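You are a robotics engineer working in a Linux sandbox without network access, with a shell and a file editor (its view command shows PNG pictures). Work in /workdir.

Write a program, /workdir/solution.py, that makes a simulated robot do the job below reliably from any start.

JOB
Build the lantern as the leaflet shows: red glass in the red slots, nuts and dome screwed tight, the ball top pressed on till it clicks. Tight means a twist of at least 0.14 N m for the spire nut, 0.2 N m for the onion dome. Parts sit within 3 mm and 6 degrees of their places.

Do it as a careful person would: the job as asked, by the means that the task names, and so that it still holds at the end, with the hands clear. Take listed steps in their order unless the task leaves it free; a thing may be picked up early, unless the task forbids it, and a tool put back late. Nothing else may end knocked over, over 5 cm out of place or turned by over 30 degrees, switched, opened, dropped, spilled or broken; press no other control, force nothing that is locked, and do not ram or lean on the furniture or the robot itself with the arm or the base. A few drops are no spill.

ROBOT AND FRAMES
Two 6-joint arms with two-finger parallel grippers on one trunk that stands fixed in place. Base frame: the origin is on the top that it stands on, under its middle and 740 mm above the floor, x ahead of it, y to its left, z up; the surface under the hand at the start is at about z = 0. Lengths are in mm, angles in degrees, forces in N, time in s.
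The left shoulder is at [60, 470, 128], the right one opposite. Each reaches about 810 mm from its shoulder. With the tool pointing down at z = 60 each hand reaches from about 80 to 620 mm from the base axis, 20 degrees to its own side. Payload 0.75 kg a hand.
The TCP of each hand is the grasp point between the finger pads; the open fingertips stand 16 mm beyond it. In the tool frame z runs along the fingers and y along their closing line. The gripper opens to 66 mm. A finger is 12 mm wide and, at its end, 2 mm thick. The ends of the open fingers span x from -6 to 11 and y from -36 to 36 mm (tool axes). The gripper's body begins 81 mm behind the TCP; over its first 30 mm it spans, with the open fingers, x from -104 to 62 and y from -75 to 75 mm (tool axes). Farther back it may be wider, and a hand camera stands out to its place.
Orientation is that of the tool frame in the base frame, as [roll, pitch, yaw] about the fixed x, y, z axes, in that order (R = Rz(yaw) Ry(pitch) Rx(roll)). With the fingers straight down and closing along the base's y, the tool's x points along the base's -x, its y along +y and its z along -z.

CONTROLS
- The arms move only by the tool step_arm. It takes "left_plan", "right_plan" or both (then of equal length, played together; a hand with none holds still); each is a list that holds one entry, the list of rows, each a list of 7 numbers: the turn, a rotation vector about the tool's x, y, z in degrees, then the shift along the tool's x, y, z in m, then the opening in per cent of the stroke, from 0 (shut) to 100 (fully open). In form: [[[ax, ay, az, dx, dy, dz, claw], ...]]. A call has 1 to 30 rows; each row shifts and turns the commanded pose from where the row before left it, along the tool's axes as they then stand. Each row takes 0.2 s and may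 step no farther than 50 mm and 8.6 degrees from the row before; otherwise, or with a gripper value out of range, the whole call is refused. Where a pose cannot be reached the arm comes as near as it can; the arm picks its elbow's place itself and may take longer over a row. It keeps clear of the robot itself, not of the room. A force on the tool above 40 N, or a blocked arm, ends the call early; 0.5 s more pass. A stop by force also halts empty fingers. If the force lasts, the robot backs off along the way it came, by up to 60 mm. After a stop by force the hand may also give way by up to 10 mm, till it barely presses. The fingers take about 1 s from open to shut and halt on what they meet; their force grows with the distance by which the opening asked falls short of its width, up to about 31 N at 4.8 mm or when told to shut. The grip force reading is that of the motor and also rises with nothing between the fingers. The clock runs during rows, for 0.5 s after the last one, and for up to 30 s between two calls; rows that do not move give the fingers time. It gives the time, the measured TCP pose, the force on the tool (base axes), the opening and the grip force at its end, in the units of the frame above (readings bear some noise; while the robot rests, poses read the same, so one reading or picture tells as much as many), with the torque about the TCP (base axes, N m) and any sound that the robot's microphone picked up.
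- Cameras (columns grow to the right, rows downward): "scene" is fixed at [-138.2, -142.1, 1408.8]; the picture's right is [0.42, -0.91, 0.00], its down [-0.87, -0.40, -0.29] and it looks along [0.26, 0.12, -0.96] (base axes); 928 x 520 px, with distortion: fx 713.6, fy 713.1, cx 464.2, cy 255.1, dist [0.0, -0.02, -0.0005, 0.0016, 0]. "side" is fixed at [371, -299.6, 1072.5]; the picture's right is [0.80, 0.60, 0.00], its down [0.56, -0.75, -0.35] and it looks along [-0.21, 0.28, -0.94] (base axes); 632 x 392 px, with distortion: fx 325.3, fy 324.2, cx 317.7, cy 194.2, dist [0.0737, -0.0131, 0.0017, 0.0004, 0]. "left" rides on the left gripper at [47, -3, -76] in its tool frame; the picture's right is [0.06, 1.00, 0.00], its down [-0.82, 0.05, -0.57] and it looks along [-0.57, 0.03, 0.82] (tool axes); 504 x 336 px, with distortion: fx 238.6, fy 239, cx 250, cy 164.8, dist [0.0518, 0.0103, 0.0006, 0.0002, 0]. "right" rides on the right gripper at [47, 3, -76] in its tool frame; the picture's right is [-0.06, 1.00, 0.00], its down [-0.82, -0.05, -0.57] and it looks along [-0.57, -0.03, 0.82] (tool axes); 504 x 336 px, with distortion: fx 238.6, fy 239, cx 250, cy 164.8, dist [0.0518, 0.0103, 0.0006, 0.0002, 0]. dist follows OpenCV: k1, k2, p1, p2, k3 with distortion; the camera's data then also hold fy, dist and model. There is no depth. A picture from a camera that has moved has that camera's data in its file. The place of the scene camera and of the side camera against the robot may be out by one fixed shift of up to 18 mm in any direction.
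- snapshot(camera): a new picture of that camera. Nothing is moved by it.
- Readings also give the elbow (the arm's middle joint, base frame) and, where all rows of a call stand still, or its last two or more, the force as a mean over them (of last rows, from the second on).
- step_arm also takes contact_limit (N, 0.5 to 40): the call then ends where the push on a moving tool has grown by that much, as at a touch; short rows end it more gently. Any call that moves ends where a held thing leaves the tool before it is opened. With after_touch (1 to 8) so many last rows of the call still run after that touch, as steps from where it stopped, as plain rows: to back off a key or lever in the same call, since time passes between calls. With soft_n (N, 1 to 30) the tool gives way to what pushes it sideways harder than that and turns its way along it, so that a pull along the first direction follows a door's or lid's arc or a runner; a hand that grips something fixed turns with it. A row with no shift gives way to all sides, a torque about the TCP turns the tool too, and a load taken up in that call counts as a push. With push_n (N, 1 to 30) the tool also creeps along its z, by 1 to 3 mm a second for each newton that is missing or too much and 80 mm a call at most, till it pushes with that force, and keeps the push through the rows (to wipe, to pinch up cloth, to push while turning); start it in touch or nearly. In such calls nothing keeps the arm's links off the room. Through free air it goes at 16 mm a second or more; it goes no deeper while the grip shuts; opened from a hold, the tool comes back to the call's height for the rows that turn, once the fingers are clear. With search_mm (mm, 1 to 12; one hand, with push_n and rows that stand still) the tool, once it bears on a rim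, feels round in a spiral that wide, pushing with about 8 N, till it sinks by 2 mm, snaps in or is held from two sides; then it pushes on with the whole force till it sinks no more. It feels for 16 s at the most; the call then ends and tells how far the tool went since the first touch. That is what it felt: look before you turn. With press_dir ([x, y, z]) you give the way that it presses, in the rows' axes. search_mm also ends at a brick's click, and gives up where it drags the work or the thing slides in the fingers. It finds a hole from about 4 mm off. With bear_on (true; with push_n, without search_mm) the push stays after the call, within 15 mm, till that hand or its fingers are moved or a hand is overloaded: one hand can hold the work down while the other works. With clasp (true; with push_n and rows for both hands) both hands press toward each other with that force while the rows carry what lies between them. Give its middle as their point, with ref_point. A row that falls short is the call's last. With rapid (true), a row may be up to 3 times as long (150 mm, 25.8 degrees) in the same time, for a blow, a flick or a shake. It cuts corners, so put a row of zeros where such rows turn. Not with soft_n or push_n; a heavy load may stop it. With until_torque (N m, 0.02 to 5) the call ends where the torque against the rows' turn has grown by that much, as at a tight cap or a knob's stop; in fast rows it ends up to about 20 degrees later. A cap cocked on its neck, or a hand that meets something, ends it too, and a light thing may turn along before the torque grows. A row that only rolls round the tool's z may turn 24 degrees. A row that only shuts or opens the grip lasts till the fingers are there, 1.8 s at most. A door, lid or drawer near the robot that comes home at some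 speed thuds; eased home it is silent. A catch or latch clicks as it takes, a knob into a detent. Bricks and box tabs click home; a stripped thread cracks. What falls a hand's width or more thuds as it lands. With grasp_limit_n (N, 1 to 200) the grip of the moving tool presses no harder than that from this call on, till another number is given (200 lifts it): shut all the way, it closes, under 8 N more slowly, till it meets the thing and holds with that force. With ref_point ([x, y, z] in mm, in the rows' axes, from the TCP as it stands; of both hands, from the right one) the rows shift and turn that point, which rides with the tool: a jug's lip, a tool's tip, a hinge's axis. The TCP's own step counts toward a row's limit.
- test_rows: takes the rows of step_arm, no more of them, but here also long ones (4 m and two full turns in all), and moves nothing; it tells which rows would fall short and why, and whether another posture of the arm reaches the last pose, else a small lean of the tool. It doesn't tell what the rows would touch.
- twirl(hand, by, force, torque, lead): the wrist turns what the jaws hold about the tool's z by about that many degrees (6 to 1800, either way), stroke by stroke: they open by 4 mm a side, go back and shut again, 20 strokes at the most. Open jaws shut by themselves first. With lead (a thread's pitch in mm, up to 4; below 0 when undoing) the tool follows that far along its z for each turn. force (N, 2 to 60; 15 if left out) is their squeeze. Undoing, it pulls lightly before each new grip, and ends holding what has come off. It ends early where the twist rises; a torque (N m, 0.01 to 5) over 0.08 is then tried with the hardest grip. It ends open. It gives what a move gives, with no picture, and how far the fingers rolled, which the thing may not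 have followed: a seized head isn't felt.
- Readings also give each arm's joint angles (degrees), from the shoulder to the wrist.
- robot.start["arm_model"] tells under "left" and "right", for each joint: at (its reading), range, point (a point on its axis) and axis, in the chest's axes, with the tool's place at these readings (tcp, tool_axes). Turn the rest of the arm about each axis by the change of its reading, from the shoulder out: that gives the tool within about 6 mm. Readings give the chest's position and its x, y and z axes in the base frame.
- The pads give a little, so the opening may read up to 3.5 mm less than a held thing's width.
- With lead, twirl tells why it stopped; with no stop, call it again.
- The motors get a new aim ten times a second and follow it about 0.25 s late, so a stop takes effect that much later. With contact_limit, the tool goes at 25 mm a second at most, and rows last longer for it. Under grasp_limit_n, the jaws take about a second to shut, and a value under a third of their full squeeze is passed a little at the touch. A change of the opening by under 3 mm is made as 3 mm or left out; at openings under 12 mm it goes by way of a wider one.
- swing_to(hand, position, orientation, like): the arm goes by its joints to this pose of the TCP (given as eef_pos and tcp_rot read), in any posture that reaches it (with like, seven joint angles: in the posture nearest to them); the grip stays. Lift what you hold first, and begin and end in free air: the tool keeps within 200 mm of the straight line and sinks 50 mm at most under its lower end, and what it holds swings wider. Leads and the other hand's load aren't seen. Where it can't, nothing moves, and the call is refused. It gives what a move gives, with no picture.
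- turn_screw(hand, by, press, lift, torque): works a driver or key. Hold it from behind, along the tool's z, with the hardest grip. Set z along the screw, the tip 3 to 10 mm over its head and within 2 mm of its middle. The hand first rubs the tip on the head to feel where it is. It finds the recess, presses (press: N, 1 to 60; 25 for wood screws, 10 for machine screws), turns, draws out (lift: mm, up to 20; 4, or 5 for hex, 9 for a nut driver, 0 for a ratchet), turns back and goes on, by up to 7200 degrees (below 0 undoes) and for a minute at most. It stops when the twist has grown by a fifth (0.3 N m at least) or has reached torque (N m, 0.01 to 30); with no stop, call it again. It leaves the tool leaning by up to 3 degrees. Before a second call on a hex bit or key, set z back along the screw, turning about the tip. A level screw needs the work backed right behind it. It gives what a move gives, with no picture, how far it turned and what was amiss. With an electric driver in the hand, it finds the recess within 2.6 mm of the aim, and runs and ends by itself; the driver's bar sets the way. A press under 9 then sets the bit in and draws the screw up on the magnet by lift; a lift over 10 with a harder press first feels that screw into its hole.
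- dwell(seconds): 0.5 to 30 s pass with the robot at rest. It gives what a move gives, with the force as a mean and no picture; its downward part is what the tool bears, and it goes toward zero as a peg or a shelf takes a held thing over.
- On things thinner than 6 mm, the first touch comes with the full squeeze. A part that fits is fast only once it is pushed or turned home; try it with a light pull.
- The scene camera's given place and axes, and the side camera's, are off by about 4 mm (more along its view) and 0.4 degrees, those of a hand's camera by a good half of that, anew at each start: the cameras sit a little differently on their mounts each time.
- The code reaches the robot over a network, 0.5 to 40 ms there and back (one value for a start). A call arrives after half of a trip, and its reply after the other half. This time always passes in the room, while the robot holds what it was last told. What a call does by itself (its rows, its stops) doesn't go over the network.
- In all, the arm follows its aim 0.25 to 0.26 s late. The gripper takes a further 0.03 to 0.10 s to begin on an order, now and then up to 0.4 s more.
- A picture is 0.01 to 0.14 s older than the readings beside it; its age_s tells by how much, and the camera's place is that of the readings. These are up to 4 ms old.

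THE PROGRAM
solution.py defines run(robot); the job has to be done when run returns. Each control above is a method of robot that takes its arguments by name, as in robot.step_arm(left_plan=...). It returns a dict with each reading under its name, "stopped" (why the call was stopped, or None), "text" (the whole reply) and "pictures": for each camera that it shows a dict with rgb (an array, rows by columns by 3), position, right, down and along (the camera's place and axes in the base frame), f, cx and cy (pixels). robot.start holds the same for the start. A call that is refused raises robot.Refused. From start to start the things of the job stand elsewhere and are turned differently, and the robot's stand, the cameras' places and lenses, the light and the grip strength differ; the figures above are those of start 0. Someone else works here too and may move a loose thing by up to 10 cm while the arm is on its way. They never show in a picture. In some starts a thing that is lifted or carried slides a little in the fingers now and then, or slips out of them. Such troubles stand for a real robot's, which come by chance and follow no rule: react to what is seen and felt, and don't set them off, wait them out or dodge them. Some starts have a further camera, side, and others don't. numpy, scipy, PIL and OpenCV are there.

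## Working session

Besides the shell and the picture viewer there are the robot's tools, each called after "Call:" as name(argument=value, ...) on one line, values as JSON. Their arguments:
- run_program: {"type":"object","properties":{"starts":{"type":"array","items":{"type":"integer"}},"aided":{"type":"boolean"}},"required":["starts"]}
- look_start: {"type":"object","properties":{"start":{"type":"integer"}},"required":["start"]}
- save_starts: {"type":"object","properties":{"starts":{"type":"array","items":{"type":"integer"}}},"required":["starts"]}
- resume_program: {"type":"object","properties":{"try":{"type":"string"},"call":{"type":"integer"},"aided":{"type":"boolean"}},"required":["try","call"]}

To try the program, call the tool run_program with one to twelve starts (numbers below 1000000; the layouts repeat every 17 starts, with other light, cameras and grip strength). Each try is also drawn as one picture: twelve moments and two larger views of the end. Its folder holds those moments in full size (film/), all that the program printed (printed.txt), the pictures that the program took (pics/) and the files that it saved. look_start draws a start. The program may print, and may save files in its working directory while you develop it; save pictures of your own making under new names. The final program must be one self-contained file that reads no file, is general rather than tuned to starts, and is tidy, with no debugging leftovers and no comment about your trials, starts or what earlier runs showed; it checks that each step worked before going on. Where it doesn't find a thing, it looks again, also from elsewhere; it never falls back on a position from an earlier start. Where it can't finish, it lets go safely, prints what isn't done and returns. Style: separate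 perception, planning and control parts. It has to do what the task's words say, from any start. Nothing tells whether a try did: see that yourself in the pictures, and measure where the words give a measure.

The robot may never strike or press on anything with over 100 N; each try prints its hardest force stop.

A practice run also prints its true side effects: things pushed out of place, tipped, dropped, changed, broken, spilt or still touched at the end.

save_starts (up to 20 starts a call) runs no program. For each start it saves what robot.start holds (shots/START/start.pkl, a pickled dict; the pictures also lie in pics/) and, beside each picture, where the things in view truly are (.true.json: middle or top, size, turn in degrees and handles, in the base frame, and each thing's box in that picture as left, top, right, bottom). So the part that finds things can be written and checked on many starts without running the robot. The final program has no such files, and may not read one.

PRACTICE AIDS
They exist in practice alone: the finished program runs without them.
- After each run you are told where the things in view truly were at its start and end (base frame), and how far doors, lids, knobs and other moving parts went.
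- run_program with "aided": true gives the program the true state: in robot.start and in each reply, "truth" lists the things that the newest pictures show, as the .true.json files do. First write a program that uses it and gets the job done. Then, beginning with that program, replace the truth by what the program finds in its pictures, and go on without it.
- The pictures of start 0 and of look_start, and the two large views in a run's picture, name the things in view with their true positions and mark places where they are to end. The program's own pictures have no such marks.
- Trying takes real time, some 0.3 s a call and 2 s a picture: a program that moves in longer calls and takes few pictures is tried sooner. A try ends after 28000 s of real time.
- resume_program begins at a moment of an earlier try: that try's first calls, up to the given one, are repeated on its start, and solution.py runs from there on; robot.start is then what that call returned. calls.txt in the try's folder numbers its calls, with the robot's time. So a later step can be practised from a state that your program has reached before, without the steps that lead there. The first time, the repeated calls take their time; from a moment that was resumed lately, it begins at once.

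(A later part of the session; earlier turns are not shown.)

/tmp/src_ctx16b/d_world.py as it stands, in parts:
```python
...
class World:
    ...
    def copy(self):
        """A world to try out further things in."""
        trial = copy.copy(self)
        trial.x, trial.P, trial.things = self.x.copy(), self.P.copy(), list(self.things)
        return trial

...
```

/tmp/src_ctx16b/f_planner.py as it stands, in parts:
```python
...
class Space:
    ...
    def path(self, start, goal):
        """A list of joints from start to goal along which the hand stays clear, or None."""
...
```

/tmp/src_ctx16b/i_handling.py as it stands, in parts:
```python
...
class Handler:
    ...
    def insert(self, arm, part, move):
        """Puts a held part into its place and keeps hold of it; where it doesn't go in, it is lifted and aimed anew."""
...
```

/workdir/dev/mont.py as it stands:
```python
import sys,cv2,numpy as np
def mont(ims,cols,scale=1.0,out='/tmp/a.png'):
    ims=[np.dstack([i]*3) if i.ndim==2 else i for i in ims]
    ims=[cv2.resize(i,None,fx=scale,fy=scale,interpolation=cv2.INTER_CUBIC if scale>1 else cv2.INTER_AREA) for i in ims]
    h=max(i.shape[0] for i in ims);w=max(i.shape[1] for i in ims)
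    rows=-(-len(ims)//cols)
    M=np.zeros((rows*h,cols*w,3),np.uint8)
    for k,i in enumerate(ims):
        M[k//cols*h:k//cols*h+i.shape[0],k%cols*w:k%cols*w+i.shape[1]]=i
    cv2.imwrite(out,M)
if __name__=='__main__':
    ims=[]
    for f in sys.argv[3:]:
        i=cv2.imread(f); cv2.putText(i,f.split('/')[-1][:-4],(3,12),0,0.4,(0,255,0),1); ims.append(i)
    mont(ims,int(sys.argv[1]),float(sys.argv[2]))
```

```bash
cd /workdir && cat src/f_planner.py
```

```text
# ======================================================================================
# Planning
# ======================================================================================

JOINT_LOW = np.array([-140, -45, 19, -110, 10, -171])
JOINT_HIGH = np.array([140, 79, 150, 110, 122, 171])
BODY_MARGIN, FINGER_MARGIN = 7.0, 1.5
PARKED = np.array([0, -8, 78, 0, 110, 0.0])
DOWN = np.array([0, 0, -1.0])
HOVER = 45.0
# To stand up what lies: the tilts of the tool, each with the lean from which the part rocks upright by itself.
STAND_UPS = {NUT: [(42, 2), (46, 6), (52, 12), (58, 18)], BALL: [(32, 2), (38, 6), (44, 12)],
             DOME: [(76, 34), (84, 40)], PANEL: []}


def pointing(direction, tilt, roll):
    """The tool pointing down, tilted towards a heading and rolled."""
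    return turn(2, direction) @ turn(1, 180 - tilt) @ turn(2, roll)


def hand_blocks(opening):
    """The solids of a hand in the tool frame, each with its shift and the margin that it has to keep."""
    fingers = [(block, np.array([0, side * opening / 2, 0]), FINGER_MARGIN if block.weight else 4.0)
               for side, shape in FINGERS.items() for block in shape.solids]
    return fingers + [(block, np.zeros(3), BODY_MARGIN) for block in HAND_BODY.solids]


class Space:
    """The room that one hand, with this opening and with what it holds, has among the things.

    hands are those that count, if not both as they stand; with a sweep, they are free to go down by that much.
    A hand that is grasping needs the gap between its fingers free, too.
    """

    def __init__(self, world, hand, opening, without=(), hands=None, sweep=0.0, grasping=False):
        self.world, self.hand = world, hand
        blocks = hand_blocks(opening)
        load = [t for t in world.present(without) if hand in lineage(t)]
        for thing in load:
            shape = thing.kind.shape
            blocks.append((box(*zip(shape.low, shape.high)).moved(world.relative(thing, hand)), np.zeros(3), 2.0))
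        self.corners = np.vstack([b.corners + at for b, at, _ in blocks])
        self.margins = np.concatenate([[margin if margin > FINGER_MARGIN else -9] * len(b.corners) for b, _, margin in blocks])
        if grasping:
            blocks.append((Block([(x, side * opening / 3, z - 2) for x, _, z in BLADE for side in (-1, 1)]), np.zeros(3), 3.5))
        self.planes = np.vstack([np.c_[b.planes[:, :3], b.planes[:, 3] - b.planes[:, :3] @ at - margin]
                                 for b, at, margin in blocks])
        self.first_plane = np.cumsum([0] + [len(b.planes) for b, _, _ in blocks])[:-1]
        clouds = [world.cloud([*without, *load])]
        self.floor = 0.0 if load else world.floor()
        for other in world.hands.values() if hands is None else hands:
            if other is not hand:
                elbow, wrist, tool = other.kinematics.frames(other.q)
                parts = [carry(tool, HAND_BODY.cloud)]
                parts += [carry(tool, shape.cloud + (0, side * other.width / 2, 0)) for side, shape in FINGERS.items()]
                parts += [np.linspace(elbow[:3, 3], wrist[:3, 3], 12) + 45 * d for d in np.vstack([np.eye(3), -np.eye(3)])]
                clouds += [np.vstack(parts)[::2] + depth * DOWN for depth in np.linspace(0, sweep, 1 + int(sweep / 25))]
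        self.cloud = np.vstack(clouds).astype(np.float32)

    def joints(self, T):
        q = self.hand.kinematics.joints(T)
        if q is not None:
            reading = q - self.world.joint_errors(self.hand, q)
            clear_of_wall = self.hand.kinematics.elbow_back(q)[1] > self.world.right_wall + 45
            if clear_of_wall and np.all((reading > JOINT_LOW) & (reading < JOINT_HIGH)):
                return q
        return None

    def room(self, T, enough=30.0):
        """The spare clearance with the tool at T, up to enough; negative where it collides or can't reach."""
        q = self.joints(T)
        if q is None:
            return -np.inf
        elbow, wrist = [frame[:3, 3] for frame in self.hand.kinematics.frames(q)[:2]]
        corners = carry(T, self.corners)
        spare = min(enough, np.min(corners[:, 2] - self.margins) - self.floor,
                    corners[:, 1].min() - self.world.right_wall - 5, self.world.far_wall - 5 - corners[:, 0].max())
        if corners[:, 2].min() < -0.5:
            spare = min(spare, -1.0)
        if spare < min(enough - 1, 0):
            return spare
        reach = max(enough, 0) + BODY_MARGIN
        near = self.cloud[self.cloud[:, 2] > corners[:, 2].min() - reach]
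        local = (near - T[:3, 3]) @ T[:3, :3]
        local = local[np.all((local > self.corners.min(axis=0) - reach) & (local < self.corners.max(axis=0) + reach), axis=1)]
        if len(local):
            spare = min(spare, np.maximum.reduceat(self.planes[:, :3] @ local.T + self.planes[:, 3:], self.first_plane).min())
        high = near[near[:, 2] > min(wrist[2], elbow[2]) - 43 - reach] - wrist
        if len(high):
            along = np.clip(high @ unit(elbow - wrist), 0, np.linalg.norm(elbow - wrist))
            spare = min(spare, np.linalg.norm(high - np.outer(along, unit(elbow - wrist)), axis=1).min() - 48)
        return spare

    def clear(self, a, b, spare):
        """Whether the straight way between two sets of joints keeps this clearance."""
        count = 2 + int(np.max(np.abs(b - a) * (9, 9, 8, 4, 4, 2)) / 14)
        shares = np.linspace(0, 1, count)[1:]
        return all(self.room(self.hand.kinematics.forward(a + share * (b - a)), spare + 1) >= spare
                   for share in sorted(shares, key=lambda s: abs(s - 0.5)))

    def exits(self, q, spare):
        """Joints higher up that are reached from q on a clear way; the tool leans or draws in where it is short of reach."""
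        T = self.hand.kinematics.forward(q)
        inward = unit((self.hand.kinematics.shoulder - T[:3, 3]) * (1, 1, 0))
        here = self.room(T)
        need = min(spare, here - 1.5) if np.isfinite(here) else -np.inf
        found = [(q, need)]
        for height in (25, 50, 90, 140, 200):
            for lean, pull in ((0, 0), (7, 0), (14, 0), (0, 40), (22, 0), (22, 40), (0, 100), (22, 100), (22, 170)):
                rotation = from_twist(np.r_[0, 0, 0, lean * np.cross(inward, DOWN)])[:3, :3] @ T[:3, :3]
                option = self.joints(pose(T[:3, 3] + pull * inward - height * DOWN, rotation))
                if option is not None and self.clear(q, option, need):
                    found.append((option, spare))
                    break
        trace_exits(spare, here, found)
        return found

    def path(self, start, goal):
        """A list of joints from start to goal along which the hand stays clear, or None."""
        middle = np.array([(start[0] + goal[0]) / 2, 0, 85, 0, 95, (start[5] + goal[5]) / 2])
        drawn_in = [np.array([q[0], 4, 76, 0, 100, q[5]]) for q in (start, goal)]
        off_the_pole = np.outer((8, 18), (np.sign(self.hand.kinematics.shoulder[1]), 0, 0, 0, 0, 0))
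        if self.clear(start, goal, 20):
            return [start, goal]
        for spare in (25.0, 15.0, 6.0, 1.0):
            ways = [([start, a, *via, b, goal],
                     min(need1, need2) if not via and min(need1, need2) > max(spare - 6, 0) else spare)
                    for (a, need1), (b, need2) in itertools.product(self.exits(start, spare), self.exits(goal, spare))
                    for via in ([], [middle], drawn_in, *zip(a + off_the_pole, b + off_the_pole))]
            for points, need in sorted(ways, key=lambda way: sum(effort(a, b) for a, b in zip(way[0], way[0][1:]))):
                if all(self.clear(a, b, need) for a, b in zip(points[1:], points[2:-1])):
                    return [start] + [b for a, b in zip(points, points[1:]) if b is not a]
        return None


def effort(a, b):
    """About how many seconds the way between two sets of joints takes."""
    return np.max(np.abs(b - a) / (22, 25, 25, 40, 40, 40))


def strain(q):
    """A penalty for joints near the ends of their ranges."""
    return np.sum(np.maximum(1 - np.minimum(q - JOINT_LOW, JOINT_HIGH - q) / (10, 10, 14, 15, 15, 12), 0) ** 2)


def viewpoint(space, point, distance, slant, unlike=(), without=(), roll=None, radius=12.0):
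    """A tool pose from which the camera sees what is within a radius of a point, about slant degrees off the vertical.

    Directions that differ from those from the points in unlike are preferred.
    """
    world, hand = space.world, space.hand
    sights = [(-0.35, 0)] if roll is not None or radius > 35 else [(-0.33, 0), (-0.25, -0.5), (-0.25, 0.5)]
    rolls = [roll] if roll is not None else [hand.q[5], *range(-150, 151, 50)]
    leans = [(0, 0), *itertools.product(range(0, 360, 45), (15, 30, 45))]
    outward, options = heading(point - hand.kinematics.shoulder), []
    for (direction, tilt), angle, sight in itertools.product(leans, rolls, sights):
        T = pointing(outward + direction, tilt, angle + direction)
        ray = T[:3, :3] @ unit(np.array([*sight, 1]))
        T[:3, 3] = point - distance * ray - T[:3, :3] @ hand.camera.rest[:3, 3]
        q = space.joints(T) if carry(T, space.corners)[:, 2].min() > max(space.floor + 6, OVER_SHORT_PARTS) else None
        if q is not None:
            similar = sum(max(0, 1 - angle_between(ray, point - other) / 45) for other in unlike)
            options.append((effort(hand.q, q) / 2 + 2 * strain(q) + abs(angle_between(ray, DOWN) - slant) / 12
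                            + 4 * similar, T))
    others = world.solids(without=without, but=hand)
    probes = point + np.vstack([np.zeros(3), -12 * DOWN, radius * np.eye(3)[:2], -radius * np.eye(3)[:2]])
    best, least = None, np.inf
    for cost, T in sorted(options, key=lambda option: option[0])[:200]:
        if cost < least and space.room(T, 16) >= 15:
            back = inverse(T @ hand.camera.rest)
            cost += 12 * covered([(shape, back @ at) for shape, at in others], carry(back, probes), 0.95).mean()
            best, least = (T, cost) if cost < least else (best, least)
    return best


class Place:
    """Where a part can sit: at a pose on a host, or on the table if that is None.

    entry is the height over it at which the part starts to be guided, and stop that from which it has to be screwed or
    pressed home. A part that can't come from straight above comes from aside, which is a shift in the host's axes.
    A place in the air has a holder: the hand that holds the part there, in the posture that it then has.
    """

    def __init__(self, host, rest, entry=0.0, aside=(0, 0, 0), stop=0.0, holder=None):
        self.host, self.rest, self.entry, self.aside, self.stop = host, rest, entry, np.array(aside, float), stop
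        self.holder = holder

    def pose(self, world):
        return world.pose(self.host) @ self.rest

    def way(self, world):
        """The shifts from the seat by which a part leaves it."""
        aside, up = world.pose(self.host)[:3, :3] @ self.aside, -DOWN
        if self.aside.any():
            return [(self.entry + 8) * up, aside + (self.entry + 10) * up, 2 * aside + (self.entry + 35) * up]
        return [(self.entry + 25) * up]


def is_upright(T):
    return T[2, 2] > 0.8


def approach_cost(space, T, shifts):
    """The cost of coming to a tool pose by way of its shifted copies, and the joints there."""
    ends = [space.joints(pose(shift) @ T) for shift in [np.zeros(3), *shifts]]
    spare = -1 if any(q is None for q in ends) else 8
    for shift in [np.zeros(3), *shifts, 0.15 * shifts[0], 0.4 * shifts[0]]:
        spare = min(spare, space.room(pose(shift) @ T, 8)) if spare >= 0 else spare
    if spare < 0:
        return np.inf, None
    tried = sum(np.abs(to_twist(inverse(T) @ other)).max() < 12 for other in space.hand.failed_grasps)
    return 4 * np.mean([strain(q) for q in ends]) + 3 * (1 - spare / 8) ** 2 + abs(ends[0][5]) / 300 + 2 * tried, ends[0]


class Move:
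    """A way to carry a part to a place: the hand and its grip, the tool's pose on the part, and the part's on the host."""

    def __init__(self, cost, hand=None, grip=None, hold=None, place=None, seat=None):
        self.cost, self.hand, self.grip, self.hold, self.place, self.seat = cost, hand, grip, hold, place, seat


def grip_choices(kind, start, goal, seat):
    """The tilts with which a part may be held, each with the lean that the part may be left with, and a cost."""
    screwed, pressed = kind in (NUT, DOME) and goal.host is not None, kind is BALL and goal.host is not None
    if not is_upright(seat):
        choices = [(tilt, 0, ((tilt - 90) / 25) ** 2) for tilt in (90, 82, 98, 72, 108, 60, 120)]
    elif not is_upright(start):
        choices = [] if screwed or pressed else [(tilt, lean, (lean / 12) ** 2 + 4 * kind.is_long)
                                                 for tilt, lean in STAND_UPS.get(kind, [(42, 0), (46, 0)])]
    else:
        choices = [(tilt, 0, (tilt / 25) ** 2) for tilt in ((0,) if screwed else (0, 10, 20, 28, 36, 44))]
    return [(sign * tilt, sign * lean, cost + 0.4 * (sign < 0 and is_upright(start)))
            for tilt, lean, cost in choices for sign in ((1, -1) if tilt else (1,))]


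def tip_heights(T, opening):
    return carry(T, list(itertools.product((-2, 8), (-opening / 2 - 2, opening / 2 + 2), (FINGERTIP,))))[:, 2]


def off_the_table(start, hold, opening):
    """A hold on a part at the pose start, raised by as much as the open fingertips would be in the table."""
    return inverse(start) @ lifted(start @ hold, max(0.1 - tip_heights(start @ hold, opening).min(), 0))


def plan_move(world, part, start, source, goal):
    """The best way to bring a part from the pose start, at the place source (if any), to the place goal."""
    for grip in (part.kind.grip, *(part.kind.spare_grips if source is None else ())):
        move = plan_move_with(world, part, grip, start, source, goal)
        if move.hand:
            break
    return move


def plan_move_with(world, part, grip, start, source, goal):
    """The best such way with one grip. A part that is to be laid down may be taken askew; it turns between the pads."""
    kind, seat, best = part.kind, goal.pose(world), Move(np.inf)
    yaws1, yaws2 = [grip.yaws if is_upright(T) else (0, 180) for T in (start, seat)]
    slants = [(0, 0)] if is_upright(seat) else list(itertools.product((0, -9, 9), (0, -12, 12, -24, 24)))
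    way_out, way_in = [-HOVER * DOWN, *(source.way(world) if source else ())], goal.way(world)
    holders = [source.holder] if source and source.holder else []
    for hand in world.hands.values():
        if any(holder.side == hand.side for holder in holders):
            continue
        taking = Space(world, hand, grip.opening, [part], holders, grasping=source is None)
        leaving = Space(world, hand, grip.release, [part], [])
        for (tilt, lean, cost), (roll, skew) in itertools.product(grip_choices(kind, start, goal, seat), slants):
            cost += 0.6 * (np.abs(hand.q - PARKED).max() < 12) + abs(roll) / 30 + abs(skew) / 4
            if cost >= best.cost:
                continue
            leaning = pose((0, 0, grip.width / 2 * np.sin(abs(lean) * RAD))) @ turn(1, lean)
            holds = {yaw + roll: grip.pose(yaw + roll, tilt) @ turn(2, skew) for yaw in yaws1}
            if kind is COLUMN:
                holds = {yaw: off_the_table(start, hold, grip.opening) for yaw, hold in holds.items()}
            picks = [(yaw, *approach_cost(taking, start @ hold, way_out)) for yaw, hold in holds.items()]
            picks = [pick for pick in picks if pick[1] < np.inf]
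            puts = [(yaw, *approach_cost(leaving, seat @ turn(2, yaw) @ leaning @ grip.pose(0, tilt), way_in))
                    for yaw in yaws2 if picks]
            for (yaw1, cost1, q1), (yaw2, cost2, q2) in itertools.product(picks, puts):
                if cost2 < np.inf and (yaw2 - yaw1) % (kind.period or 1) == 0:
                    total = cost + cost1 + cost2 + (effort(hand.q, q1) + effort(q1, q2)) / 6
                    if total < best.cost:
                        best = Move(total, hand, grip, holds[yaw1], goal, goal.rest @ turn(2, yaw2) @ leaning @ turn(2, -yaw1))
    return best


def low_holds(world, part, start, hand):
    """The best few ways for a hand to pick up a fallen long part below its top, as triples of cost, grip and hold."""
    picks = []
    for rank, grip in enumerate(part.kind.low_grips):
        taking = Space(world, hand, grip.opening, [part], [], grasping=True)
        for yaw, tilt in itertools.product(grip.yaws, (90, -90, 75, -75, 60, -60, 105, -105)):
            hold = grip.pose(yaw, tilt)
            slant, tips = angle_between((start @ hold)[:3, 2], DOWN), tip_heights(start @ hold, grip.opening)
            uneven = np.ptp(tips) if tips.min() < -0.9 else 0
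            if slant < 50 and uneven < 5.5:
                hold = off_the_table(start, hold, grip.opening)
                cost = approach_cost(taking, start @ hold, [-HOVER * DOWN])[0] + uneven / 2
                picks.append((cost + (slant / 30) ** 2 + ((abs(tilt) - 90) / 25) ** 2 + rank / 4, grip, hold))
    return sorted((pick for pick in picks if pick[0] < np.inf), key=lambda pick: pick[0])[:6]


def plan_fetches(world, part, start, hand):
    """The best few ways for a hand to pick up a fallen long part and hold it upright where the other hand reaches it."""
    taker = Space(world, next(other for other in world.hands.values() if other is not hand), 0, [part], [])
    takes = [part.kind.grip.pose(yaw, tilt) for yaw in range(0, 360, part.kind.period or 90) for tilt in (-20, 20)]
    fetches = []
    for cost, grip, hold in low_holds(world, part, start, hand):
        space, offers = Space(world, hand, grip.release, [part], []), []
        for x, y, z, yaw in itertools.product((170, 230, 290), (-60, 0, 60), (150, 200), range(0, 360, 20)):
            seat = planar(x, y, yaw, z)
            q = space.joints(seat @ hold)
            if q is not None and space.room(seat @ hold, 25) >= 25:
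                hard = all(taker.joints(lifted(seat @ take, HOVER)) is None for take in takes)
                offers.append((4 * strain(q) + (abs(y) + z - 150) / 100 + abs(x - 230) / 200 + 3 * hard, seat, q))
        for extra, seat, q in sorted(offers, key=lambda offer: offer[0])[:2]:
            holder = copy.copy(hand)
            holder.q, holder.width = q, grip.width
            fetches.append(Move(cost + extra, hand, grip, hold, Place(None, seat, holder=holder), seat))
    return sorted(fetches, key=lambda fetch: fetch.cost)[:5]


def plan_return(world, part, move):
    """The move that undoes the start of a move of a part that is at rest now; None for one that a hand holds."""
    if isinstance(part.parent, Hand):
        return None
    place = part.place or Place(None, world.pose(part))
    return Move(0, move.hand, move.grip, move.hold, place, world.relative(part, place.host))


def plan_set_down(world, part, hand):
    """A tool pose that rests a held part on the table: upright if it is held by its top, else under the upright tool."""
    held, space = world.relative(part, hand), Space(world, hand, part.grip.release, [part], [])
    tool = pose(rotation=held[:3, :3].T) if held[2, 2] < -0.5 else pointing(0, 0, 0)
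    tool = lifted(tool, -min(carry(tool @ held, part.kind.shape.cloud)[:, 2].min(), tip_heights(tool, 0).min()))
    options = [spot.rest @ turn(2, yaw) @ tool for spot in free_spots(world, part, Place(None, world.pose(part)), 8)
               for yaw in range(0, 360, 30)]
    return min(options, key=lambda T: approach_cost(space, T, [-HOVER * DOWN])[0])


def free_spots(world, part, goal, count):
    """Places on the table with room round them, near a part and its goal; every other one is well within both arms' reach."""
    spots = np.array(list(itertools.product(range(110, 520, 15), range(-440, 440, 15))), float)
    room = cKDTree(world.cloud([part])[:, :2]).query(spots)[0] - (30 if part.kind.is_long else part.kind.shape.high[0])
    near, far = np.sort([np.linalg.norm(spots - h.kinematics.shoulder[:2], axis=1) for h in world.hands.values()], axis=0)
    costs = (sum(np.linalg.norm(spots - T[:2, 3], axis=1) for T in (world.pose(part), goal.pose(world))) / 400
             + np.maximum(70 - room, 0) / 20 + np.where(room < 20, np.inf, 0))
    places = []
    while len(places) < count and costs.min() < np.inf:
        spot = spots[np.argmin(costs + (np.maximum(far - 520, 0) / 15 if len(places) % 2 else np.abs(near - 360) / 150))]
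        places.append(Place(None, planar(*spot)))
        costs[np.linalg.norm(spots - spot, axis=1) < 60] = np.inf
    return places


def lying_at(world, kind, spot):
    """Places for a part to lie at a spot, across the way to the nearer arm, from where it is easily stood up."""
    toward = min((hand.kinematics.shoulder - spot.rest[:3, 3] for hand in world.hands.values()), key=np.linalg.norm)
    return [Place(None, spot.rest @ turn(2, heading(toward) + angle) @ resting_poses(kind)[1][0]) for angle in (75, -75)]


def cheapest_route(world, part, start, source, routes):
    """The first move of the cheapest of some routes, which are lists of places, with the cost of the whole route."""
    best = Move(np.inf)
    for route in routes:
        moves, total, T, last = [], 2.0 * len(route), start, source
        for place in route:
            if total + len(route) - len(moves) < best.cost:
                moves.append(plan_move(world, part, T, last, place))
                total, T, last = total + moves[-1].cost, place.pose(world), place
        if len(moves) == len(route) and total < best.cost:
            best, best.cost = moves[0], total
    return best


def plan_route(world, part, start, source, goal, stations):
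    """The first move of the best way to bring a part to its goal: directly, or with new grips at stations or in the air."""
    routes = [[goal]] + [[station, goal] for station in stations]
    if not is_upright(start) and not part.kind.is_long:
        routes += [[place, station, goal] for station in stations for place in lying_at(world, part.kind, station)]
    moves = [cheapest_route(world, part, start, source, routes)]
    if part.kind.is_long and part.parent is None:
        for hand in world.hands.values():
            for fetch in plan_fetches(world, part, start, hand):
                fetch.cost += cheapest_route(world, part, fetch.seat, fetch.place, routes).cost
                if fetch.cost < np.inf:
                    moves.append(fetch)
                    break
    return min(moves, key=lambda move: move.cost)


def plan_laying(world, part, hand, holds, place):
    """The first way to lay a long part down at a place that one of some low holds gives."""
    for (cost, grip, hold), yaw in itertools.product(holds, range(0, 360, part.kind.period or 15)):
        seat = place.rest @ turn(2, yaw)
        drop = max(0.1 - tip_heights(seat @ hold, grip.release).min(), 0)
        if drop < 6 and abs((seat @ hold)[2, 1]) < 0.15 and (seat @ hold)[2, 2] < -0.8:
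            seat = lifted(seat, drop)
            cost += approach_cost(Space(world, hand, grip.release, [part], []), seat @ hold, place.way(world))[0]
            if cost < np.inf:
                return Move(cost, hand, grip, hold, place, seat)
    return Move(np.inf)


def plan_clearing(world, part, start, source, goal, stations):
    """A move that lays a fallen long part in the open, from where it can be brought to its goal."""
    holds = {hand: low_holds(world, part, start, hand) for hand in world.hands.values()}
    for spot in free_spots(world, part, goal, 10)[1::2]:
        for place in lying_at(world, part.kind, spot):
            moves = [plan_laying(world, part, hand, holds[hand], place) for hand in holds]
            move = min(plan_move(world, part, start, source, place), *moves, key=lambda move: move.cost)
            if move.hand and plan_route(world, part, place.pose(world), place, goal, stations).hand:
                return move
    return Move(np.inf)


class Drag(Move):
    """A move in which a fallen part is dragged by a shift, under the fingertips."""

    OPENINGS = {PANEL: 30.0, COLUMN: 7.0}

    def __init__(self, cost, hand, part, start, hold, shift):
        end = pose(shift) @ start
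        super().__init__(cost, hand, part.kind.grip, hold, Place(None, end), end)
        self.shift, self.opening = shift, self.OPENINGS[part.kind]


def drag_shifts(world, part):
    """Level shifts that take a fallen part to where it has more room without meeting anything, each with a cost."""
    start, others = world.pose(part), world.solids(without=[part])
    points, tree = carry(lifted(start, 3), part.kind.shape.cloud[::3]), cKDTree(world.cloud([part])[:, :2])
    room, options = tree.query(points[:, :2])[0].min(), []
    for direction in heading(start[:, 2]) + np.arange(0, 360, 15):
        shifts = np.array([polar(length, direction) for length in range(0, 200, 4)])
        paths = points + shifts[:, None]
        met = within(others, paths.reshape(-1, 3)).reshape(paths.shape[:2]).sum(axis=1)
        free = np.minimum.accumulate((met <= met[0])
                                     & np.all(on_the_table(world, paths[..., :2]) == paths[..., :2], axis=(1, 2)))
        for shift, path in zip(shifts[free][::3], paths[free][::3]):
            gain = min(tree.query(path[:, :2])[0].min(), 30) - room
            if gain > 9:
                options.append((np.linalg.norm(shift) / 60 - gain / 6, shift))
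    return sorted(options, key=lambda option: option[0])


def plan_drag(world, part):
    """The best way to drag a long part that lies hemmed in into the open."""
    start, shape, opening = world.pose(part), part.kind.shape, Drag.OPENINGS[part.kind]
    middle, best = carry(start, shape.centre), Move(np.inf)
    if np.ptp(carry(start, shape.cloud)[:, 2]) > 45:
        return best
    spaces = [Space(world, hand, opening, [part], []) for hand in world.hands.values()]
    for (cost, shift), space, yaw in itertools.product(drag_shifts(world, part)[:20], spaces, (0, 180)):
        across = heading(start[:, 2]) + yaw + 90 * (part.kind is PANEL)
        T = planar(*middle[:2], across, middle[2] + shape.high[1] + FINGERTIP) @ pointing(0, 0, 0) @ pose((-PAD_MIDDLE, 0, 0))
        if cost < best.cost:
            way = [share * shift - 2 * DOWN for share in np.linspace(0, 1, 9)]
            cost += approach_cost(space, T, [-HOVER * DOWN, shift - HOVER * DOWN, *way])[0]
            if cost < best.cost:
                best = Drag(cost, space.hand, part, start, inverse(start) @ T, shift)
    return best


def plan_next(world, part, goal, others):
    """The next move of a part towards its goal, where other places of its kind may serve as stations; or None.

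    A long part that has fallen can have either end for its top.
    """
    if part.kind.is_long:
        stations = [place for place in others if all(thing.place is not place for thing in world.things)]
        attempts = [(plan_route, stations)] + [(plan_clearing, stations)] * (part.parent is None)
    else:
        spots = free_spots(world, part, goal, 16)
        attempts = [(plan_route, spots[:6]), (plan_route, spots[6:])]
    for planner, stations in attempts:
        move = planner(world, part, world.pose(part), part.place, goal, stations)
        if part.kind.is_long and part.parent is None:
            world.reverse(part)
            other = planner(world, part, world.pose(part), part.place, goal, stations)
            if other.cost < move.cost:
                return other
            world.reverse(part)
        if move.hand:
            return move
    move = plan_drag(world, part) if part.kind.is_long and part.parent is None else Move(np.inf)
    return move if move.hand else None
```

View /workdir/runs/046_start127/film/11_592s.png

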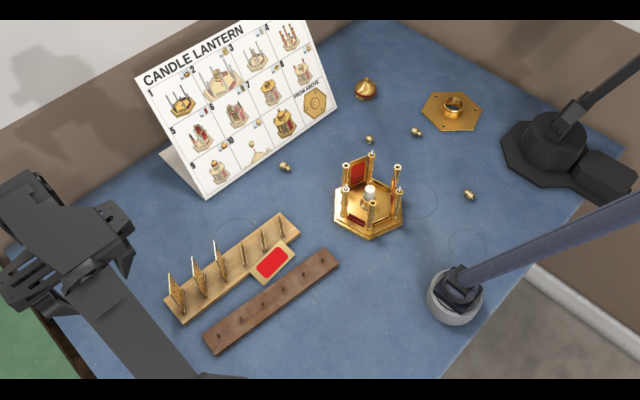

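```bash
cd /workdir && cat > /tmp/ends.py <<'E'
import sys,glob,cv2,numpy as np
sys.path.insert(0,'dev')
from mont import mont
run=sys.argv[1]
ims=[]
for d in sorted(glob.glob(f'runs/{run}_start*')):
    f=sorted(glob.glob(d+'/film/11_*.png'))[0]
    i=cv2.imread(f)
    c=i[70:290,260:480].copy()
    c=cv2.resize(c,None,fx=1.8,fy=1.8,interpolation=cv2.INTER_CUBIC)
    cv2.putText(c,d.split('start')[-1],(3,16),0,0.6,(0,255,0),2); ims.append(c)
mont(ims,4,1.0,'/tmp/ends.png')
E
python3 /tmp/ends.py 046; ls dev; cat dev/state.py
```

```text
an1.py
an2.py
ba0.py
build.py
drop.py
dropsim.py
ed.py
fake.py
final.py
kin0.py
lib.py
mkresume.py
mont.py
names.py
plansim.py
seg.sh
state.py
sum.sh
surveyonly.py
t1.py
t10.py
t11.py
t12.py
t13.py
t14.py
t15.py
t16.py
t17.py
t18.py
t19.py
t2.py
t20.py
t21.py
t22.py
t23.py
t24.py
t25.py
t26.py
t27.py
t28.py
t29.py
t3.py
t30.py
t31.py
t32.py
t33.py
t34.py
t35.py
t36.py
t37.py
t38.py
t39.py
t4.py
t40.py
t41.py
t42.py
t43.py
t44.py
t45.py
t46.py
t47.py
t48.py
t49.py
t5.py
t50.py
t51.py
t52.py
t53.py
t54.py
t55.py
t56.py
t57.py
t58.py
t59.py
t6.py
t60.py
t61.py
t62.py
t63.py
t64.py
t65.py
t66.py
t67.py
t68.py
t69.py
t7.py
t70.py
t71.py
t72.py
t73.py
t74.py
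t75.py
t76.py
t77.py
t8.py
t9.py
tipdome.py
tiptest.py
top.py
top2.py
tr.sh
trace.py
tw.py
x1.py
x2.py
x3.py
x4.py
x5.py
x6.py
x7.py
xc.py
zoom.py


def save_state(L,name,**extra):
    W=L.world; nodes=[None]+list(W.hands.values())+W.things
    d=dict(x=W.x,P=W.P,things=[(t.kind.name,nodes.index(t.parent),t.rest,t.lost) for t in W.things],places=[t.place and (t.place.rest,t.place.entry,t.place.aside,t.place.stop) for t in W.things],walls=(W.far_wall,W.right_wall,W.left_edge),
           qs=[(h.q,h.width) for h in W.hands.values()],cams=[h.camera.rest for h in W.hands.values()],kin=[h.kinematics.__dict__ for h in W.hands.values()],arms=[(a.command,a.opening,a.trim) for a in L.arms],extra=extra,gains={s:h.blue_gain for s,h in W.hands.items()},n=_T['n'],fitted=[t.fitted for t in W.things])
    if 'job' in _T: d['reds']=(_T['job'].red_slots,[W.things.index(p) for p in _T['job'].red_panels])
    pickle.dump(d,open(f'state_{name}.pkl','wb')); trace('CHECKPOINT',name,'call',_T['n'])
def load_state(robot,path):
    d=pickle.load(open(path,'rb')); s=int(path.split('start')[1].split('/')[0].split('_')[0].split('.')[0])
    L=Lookout.__new__(Lookout); W=L.world=World(pickle.load(open(f'/workdir/shots/{s%17}/start.pkl','rb')))
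    kinds={k.name:k for k in globals().values() if isinstance(k,Kind)}
    for t in d['things']: W.add(kinds[t[0]])
    nodes=[None]+list(W.hands.values())+W.things
    for t,(_,p,r,l) in zip(W.things,d['things']): t.parent,t.rest,t.lost=nodes[p],r,l
    for t,p in zip(W.things,d.get('places',[])): t.place=p and Place(t.parent,*p)
    for t,f in zip(W.things,d.get('fitted',[])): t.fitted=f
    W.x,W.P=d['x'],d['P']; W.far_wall,W.right_wall,W.left_edge=(*d['walls'],535)[:3]
    for h,c,k in zip(W.hands.values(),d['cams'],d['kin']):
        h.camera.rest=c; h.kinematics.__dict__.update(k)
        if robot and 'left_eef_pos' in robot.start: h.read(robot.start)
    import os
    for h in W.hands.values():
        f=os.path.dirname(path)+f'/pics/000_{h.side}.png'
        h.blue_gain=d['gains'][h.side] if 'gains' in d else blue_gain(cv2.imread(f)[...,::-1]) if os.path.exists(f) else 1.0
    if not robot:
        for h,(q,w) in zip(W.hands.values(),d.get('qs',[])): h.q,h.width=q,w
    if not robot: robot=type('R',(),{'start':{'left_eef_pos':0}})
    L.arms=[Arm(robot,W,s) for s in('left','right')]
    for a,(c,o,t) in zip(L.arms,d['arms']): a.command,a.opening,a.trim=c,o,t
    if robot and 'left_eef_pos' not in robot.start: L.arms[0].note(robot.dwell(seconds=0.5))
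    for a in L.arms: a.relax()
    _T['n']=d['n']; _T['L']=L
    return L,d['extra']
def load_job(robot,path):
    L,ex=load_state(robot,path); d=pickle.load(open(path,'rb')); W=L.world
    J=Job.__new__(Job); J.lookout,J.world=L,W; J.handler=Handler(L); J.fastener=Fastener(J.handler); J.base,J.leaflet=W.things[:2]; J.racks=W.things[2:4]
    J.red_slots,J.red_panels=d['reds'][0],[W.things[i] for i in d['reds'][1]]; _T['job']=J
    J.fit_all=lambda parts,places: Job.fit_all(J,parts,[q for q in places if not any(p.fitted and p.place.host is q.host and np.allclose(p.place.rest,q.rest) for p in parts)])
    return J
```

View /tmp/ends.png

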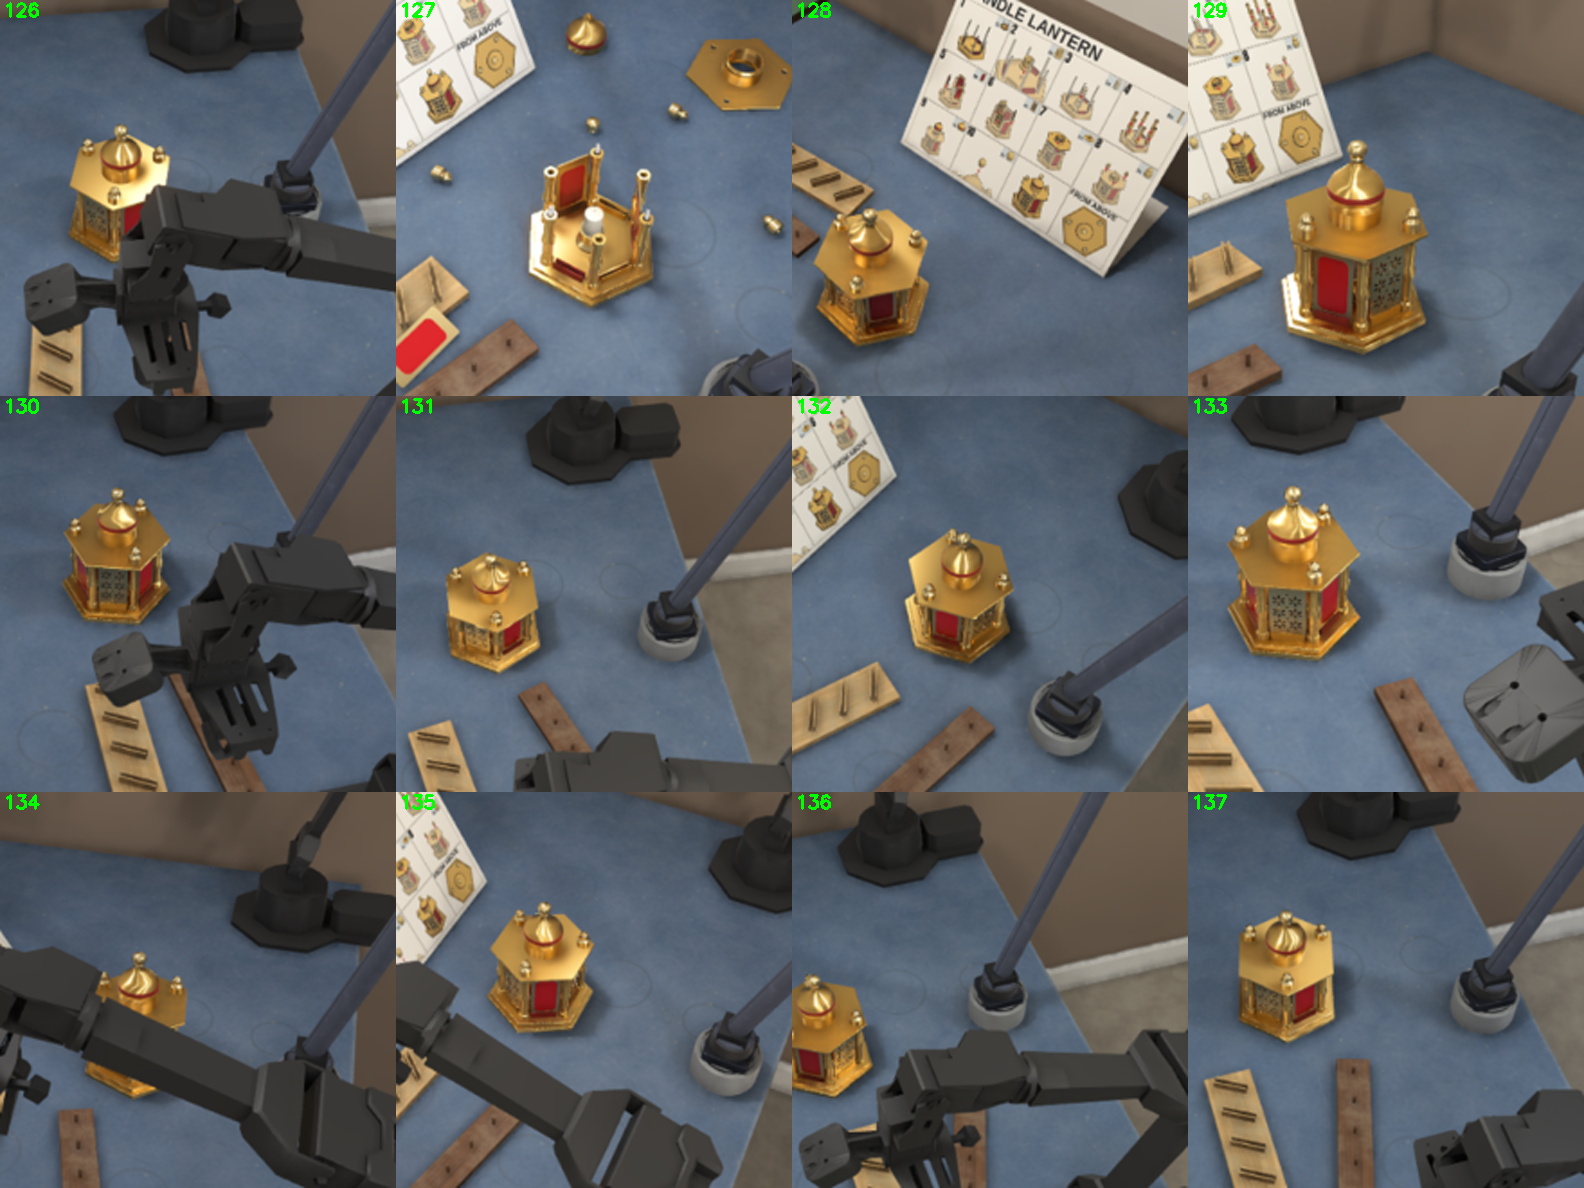

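```bash
cd /workdir && cp -r src /tmp/src_ctx17a && cat dev/trace.py | head -80; python3 dev/build.py src/z_job.py dev/state.py dev/trace.py; cat dev/dropsim.py | head -70
```

```text
# ---- development tracing ----
import pickle, time as _time
np.set_printoptions(linewidth=220,suppress=True,precision=2)
_T={'t':0,'n':0,'pic':0,'robot':None,'log':[],'views':[]}
def _fmt(a):
    if isinstance(a,(float,np.floating)): return f'{a:.2f}'
    return str(a).replace('np.float64','').replace('np.float32','')
cv2.setNumThreads(1)
_F=open('trace.txt','w'); _print=print
def trace(*a): _print(f"[{_T['n']} {_T['t']:.0f}s]",*map(_fmt,a),file=_F,flush=True)
def print(*a): trace('PRINT',*a)
def _draw(world,view,items,name):
    pic=view.picture; s=2
    im=cv2.resize(cv2.LUT(np.ascontiguousarray(pic.rgb[...,::-1]),(255*(np.arange(256)/255)**.8).astype(np.uint8)),None,fx=s,fy=s)
    for sh,T,others,col in items:
        for p in Outline(pic,sh,T,others).pixels: cv2.circle(im,tuple(((p+.5)*s*16-8).astype(int)),10,col,-1,cv2.LINE_AA,4)
    cv2.imwrite(name,im,[cv2.IMWRITE_JPEG_QUALITY,85])
def trace_fit(world,view,thing,fit,which=()):
    E=world.relative(thing,view.hand.camera,view); n=getattr(view,'n',0)
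    if fit is None: trace('fit',n,thing.kind.name,None)
    else: trace('fit',n,thing.kind.name,'match',fit.match,'n',fit.count,'cost',fit.cost,'d',to_twist(inverse(E)@fit.T),*(['LOOSE'] if which and not which[0] else []))
    o=world.in_view(view,[thing])
    _draw(world,view,[(thing.kind.shape,E,o,(255,0,255))]+([(thing.kind.shape,fit.T,o,(0,255,0))] if fit else []),f"f{n:04d}_{thing.kind.name.replace(' ','_')}.jpg")
def _truth(kind,p):
    key={'socket':'socket','candle':'short candle','column':'lantern column','panel':' panel','roof':'roof','nut':'nut','dome':'onion','ball':'ball','base':'lantern base','column rack':'column board','panel rack':'panel rack','leaflet':'leaflet'}[kind.name]
    ts=[t for t in _T.get('truth',[]) if key in t['name']]
    if not ts: return ''
    t=min(ts,key=lambda t:np.linalg.norm(np.array(t['centre'])-p)); return f"TRUE {t['name']} {t['centre']} yaw {t['yaw']} tilt {t['tilt']} z {t['foot_top_z']}"
def trace_survey(job):
    W=job.world
    for t in W.things:
        if t.parent is None: p=carry(W.pose(t),t.kind.shape.centre); trace('FOUND',t.kind.name,t.lost,p,heading(W.pose(t)[:,0]),W.pose(t)[2,2])
    for h in W.hands.values(): trace(h.side,W.x[h.index],W.x[h.camera.index])
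    trace('walls',W.far_wall,W.right_wall,W.left_edge,'reds',job.red_slots,[W.things.index(p) for p in job.red_panels]); save_state(job.lookout,'found')
def trace_done(job,part):
    W=job.world; p=carry(W.pose(part),part.kind.shape.centre); n=sum(t.fitted for t in W.things)
    trace('DONE',n,part.kind.name,p,_truth(part.kind,p)); save_state(job.lookout,f'done{n}')
def trace_hunt(W,thing,score,match,shares):
    T=W.pose(thing); p=carry(T,thing.kind.shape.centre)
    trace('HUNTED',thing.kind.name,score,'match',match,'shares',[s and round(float(s),2) for s in shares],p,'tilt',np.arccos(T[2,2])/RAD,'head',heading(T[:,2]),_truth(thing.kind,p))
def trace_trouble(job,part,failure):
    W=job.world; p=carry(W.pose(part),part.kind.shape.centre)
    import traceback; trace('TROUBLE',failure,p,[f.name for f in traceback.extract_tb(failure.__traceback__)][2:],_truth(part.kind,p)); save_state(job.lookout,f"trouble{_T['n']}")
_jinit=Job.__init__
def _jinit2(self,robot): _jinit(self,robot); _T['job']=self
Job.__init__=_jinit2
_init=Lookout.__init__
def _init2(self,robot): _init(self,robot); _T['L']=self
Lookout.__init__=_init2
_travel=Arm.travel
def _travel2(self,T,*a,**k):
    try: return _travel(self,T,*a,**k)
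    except Failure as e:
        save_state(_T['L'],f"noway{_T['n']}",T=T,side=self.side); raise
Arm.travel=_travel2
_view=Arm.view
def _view2(self):
    v=_view(self); v.n=_T['n']; _T['views'].append((v.n,self.side,[(v.joints[h],v.widths[h]) for h in self.world.hands.values()])); return v
Arm.view=_view2
class _Spy:
    def __init__(s,r): s._r=r; s.start=r.start; s.Refused=r.Refused
    def __getattr__(s,name):
        f=getattr(s._r,name)
        def g(**k):
            o=f(**k); _T['n']+=1; _T['t']=o.get('t',_T['t']); _T['last']=o
            if name!='snapshot': _T['log'].append((_T['n'],name,k,{a:b for a,b in o.items() if a not in('pictures','truth')}))
            if 'truth' in o: _T['truth']=o['truth']
            odd=[l for l in o['text'].split('\n') if l.split(':')[0] not in _KEYS and 'mean force' not in l and 'joints allow' not in l and 'stops so far' not in l] if name!='snapshot' else []
            if odd: trace('REPLY',name,' | '.join(odd))
            return o
        return g
_KEYS={'t','head pan, tilt','chest position','chest axes'}|{h+'_'+k for h in('left','right') for k in('eef_pos','tcp_rot','force','wrist_torque','gripper_width','grip_force','joint angles','elbow')}
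_run=run
def run(robot):
    t0=_time.time()
    try: _run(_Spy(robot))
    except Exception:
        import traceback; print(''.join(traceback.format_exc().splitlines(True)[-12:]))
"""Plan-only: one long part falls near its rack and settles on the relief; can it be brought to its place?"""
import sys; sys.path.insert(0,'/workdir/dev')
exec(open('/workdir/dev/plansim.py').read().split("if __name__")[0])
def relief(W,part,c):
    g=np.dstack(np.meshgrid(*[np.arange(-70,71,1.0)]*2,indexing='ij'))+c[:2]; H=np.zeros(g.shape[:2]); S=W.solids(without=[part])
    S=[(s,T) for s,T in S if np.linalg.norm(carry(T,s.centre)-np.r_[c[:2],0])<s.radius+130]
    for z in (4,8,11.9,15.9,21.9,25.9,31.9,50,80): H[within(S,np.c_[g.reshape(-1,2),np.full(H.size,z)]).reshape(H.shape)]=z+.1 if z<40 else 200
    return H
def settle_part(W,part,c,yaw):
    H=relief(W,part,c); sh=part.kind.shape
    pts=(np.array([(x,-1.2,z) for x in np.linspace(-22,22,23) for z in np.linspace(0,94,48)]) if part.kind is PANEL else np.vstack([s.surface(1.5) for s in sh.solids]))-sh.centre
    best=(np.inf,None)
    for pitch in np.arange(-40,41,2.5):
        for roll in (np.arange(-45,46,2.5) if part.kind is PANEL else [0]):
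            R=turn(2,yaw)@turn(1,90+pitch)@turn(2,90+roll); p=carry(R,pts); ij=(p[:,:2]+70).round().astype(int)
            z=(H[ij[:,0],ij[:,1]]-p[:,2]).max()
            if z<best[0]-0.01: best=(z,pose((*c[:2],z))@R@pose(-sh.centre))
    return best
class Sim2(Sim):
    def carry_out(self,part,move,goal):
        W=self.world
        if isinstance(move,Drag):
            c=carry(W.pose(part),part.kind.shape.centre)+0.85*move.shift; z,T=settle_part(W,part,c,heading(W.pose(part)[:,2]))
            W.put(part,None,T if z<100 else move.seat,np.zeros(6)); self.log.append(('drag',move.hand.side[0],0,int(np.linalg.norm(move.shift)))); return
        if part.kind.is_long and part.parent in self.racks:
            self.count-=1
            if self.count==0:
                for _ in range(100):
                    c=W.pose(part)[:3,3]*(1,1,0)+polar(self.rng.uniform(10,90),self.rng.uniform(0,360)); z,T=settle_part(W,part,c,self.rng.uniform(0,360))
                    if z<42: break
                W.put(part,None,T,np.zeros(6)); self.fell=(part.kind.name,c[:2].round(),round(z),round(np.ptp(carry(T,part.kind.shape.cloud)[:,2]))); self.mark=len(self.log); self.victim=part; return
        Sim.carry_out(self,part,move,goal)
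def sim2(run,seed):
    J=load_job(None,f'/workdir/runs/{run}/state_found.pkl'); J.__class__=Sim2; J.log=[]; W=J.world
    J.rng=np.random.default_rng(seed*1000+int(run.split('start')[1])); J.count=J.rng.integers(1,13); n=J.count; t=time.time(); st=J.steps()
    for n_ in J.parts(NUT):
        if np.linalg.norm(W.relative(n_,J.base)[:2,3])<150: n_.lost=True
    try:
        for parts,places in st[:5]:
            J.fit_all(parts,places)
            if getattr(J,'victim',None) and J.victim.fitted: break
        r='ok'
    except DeadEnd as e: r='DEAD '+str(e); cv2.imwrite(f'/tmp/dead_{run}_{seed}.png',plot(W,run)); os.chdir('/tmp'); save_state(J.lookout,f'dead_{run}_{seed}')
    _p(run,seed,n,r,J.fell,f'{time.time()-t:.0f}s',[(l[0],l[1]) for l in J.log[J.mark:] if 'fetch' in l[0] or 'drag' in l[0] or l[-1] is False],flush=True)
_p=print
def print(*a,**k): pass
if __name__=='__main__':
    for seed in eval(sys.argv[1]):
        for a in sys.argv[2:]: sim2(a,seed)
```

Call:
run_program(starts=[127], aided=false)

```text
start 127: the program ran to its end; ended at 1394 s after 1169 calls; force stops 0; side effects: none; picture: runs/047_start127/film.png
truly, at the start (base frame, mm): lantern base middle [264.0, -51.0, 63.0], turned -108.0 degrees; candle socket middle [449.0, -252.0, 14.0], turned -155.0 degrees; short candle middle [419.0, -118.0, 29.0], turned 29.0 degrees; lantern column middle [268.0, 368.0, 60.0], turned -97.0 degrees; pierced brass panel middle [370.0, 376.0, 59.0], turned -33.0 degrees; lantern column middle [262.0, 318.0, 60.0], turned -97.0 degrees; red glass panel middle [363.0, 226.0, 59.0], turned -33.0 degrees; lantern column middle [257.0, 268.0, 60.0], turned -97.0 degrees; pierced brass panel middle [368.0, 326.0, 59.0], turned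 -33.0 degrees; lantern column middle [251.0, 219.0, 60.0], turned -97.0 degrees; red glass panel middle [361.0, 176.0, 59.0], turned -33.0 degrees; lantern column middle [245.0, 169.0, 60.0], turned -97.0 degrees; pierced brass panel middle [365.0, 276.0, 59.0], turned -33.0 degrees; lantern column middle [240.0, 119.0, 60.0], turned -97.0 degrees; red glass panel middle [358.0, 126.0, 59.0], turned -33.0 degrees; lantern roof middle [307.0, -429.0, 14.0], turned -74.0 degrees
truly, at the end (base frame, mm): lantern base middle [264.0, -51.0, 63.0], turned -108.0 degrees; candle socket middle [265.0, -51.0, 30.0], turned -142.0 degrees; short candle middle [265.0, -50.0, 57.0], turned 28.0 degrees; lantern column middle [223.0, -4.0, 64.0], turned -157.0 degrees; pierced brass panel middle [214.0, -33.0, 63.0], turned -108.0 degrees; lantern column middle [283.0, 8.0, 64.0], turned -124.0 degrees; red glass panel middle [253.0, 2.0, 63.0], turned 11.0 degrees; lantern column middle [203.0, -63.0, 64.0], turned -124.0 degrees; pierced brass panel middle [306.0, -13.0, 63.0], turned -48.0 degrees; lantern column middle [325.0, -38.0, 64.0], turned -144.0 degrees; red glass panel middle [225.0, -88.0, 63.0], turned -48.0 degrees; lantern column middle [245.0, -110.0, 64.0], turned -111.0 degrees; pierced brass panel middle [275.0, -103.0, 63.0], turned -169.0 degrees; lantern column middle [305.0, -98.0, 64.0], turned -109.0 degrees; red glass panel middle [315.0, -69.0, 63.0], turned -108.0 degrees; lantern roof middle [265.0, -51.0, 126.0], turned 11.0 degrees
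troubles 3 | [1169 1394s] PRINT The lantern is built. | [1169 1394s] real 1905.24 cpu 110.10 MB 240
```

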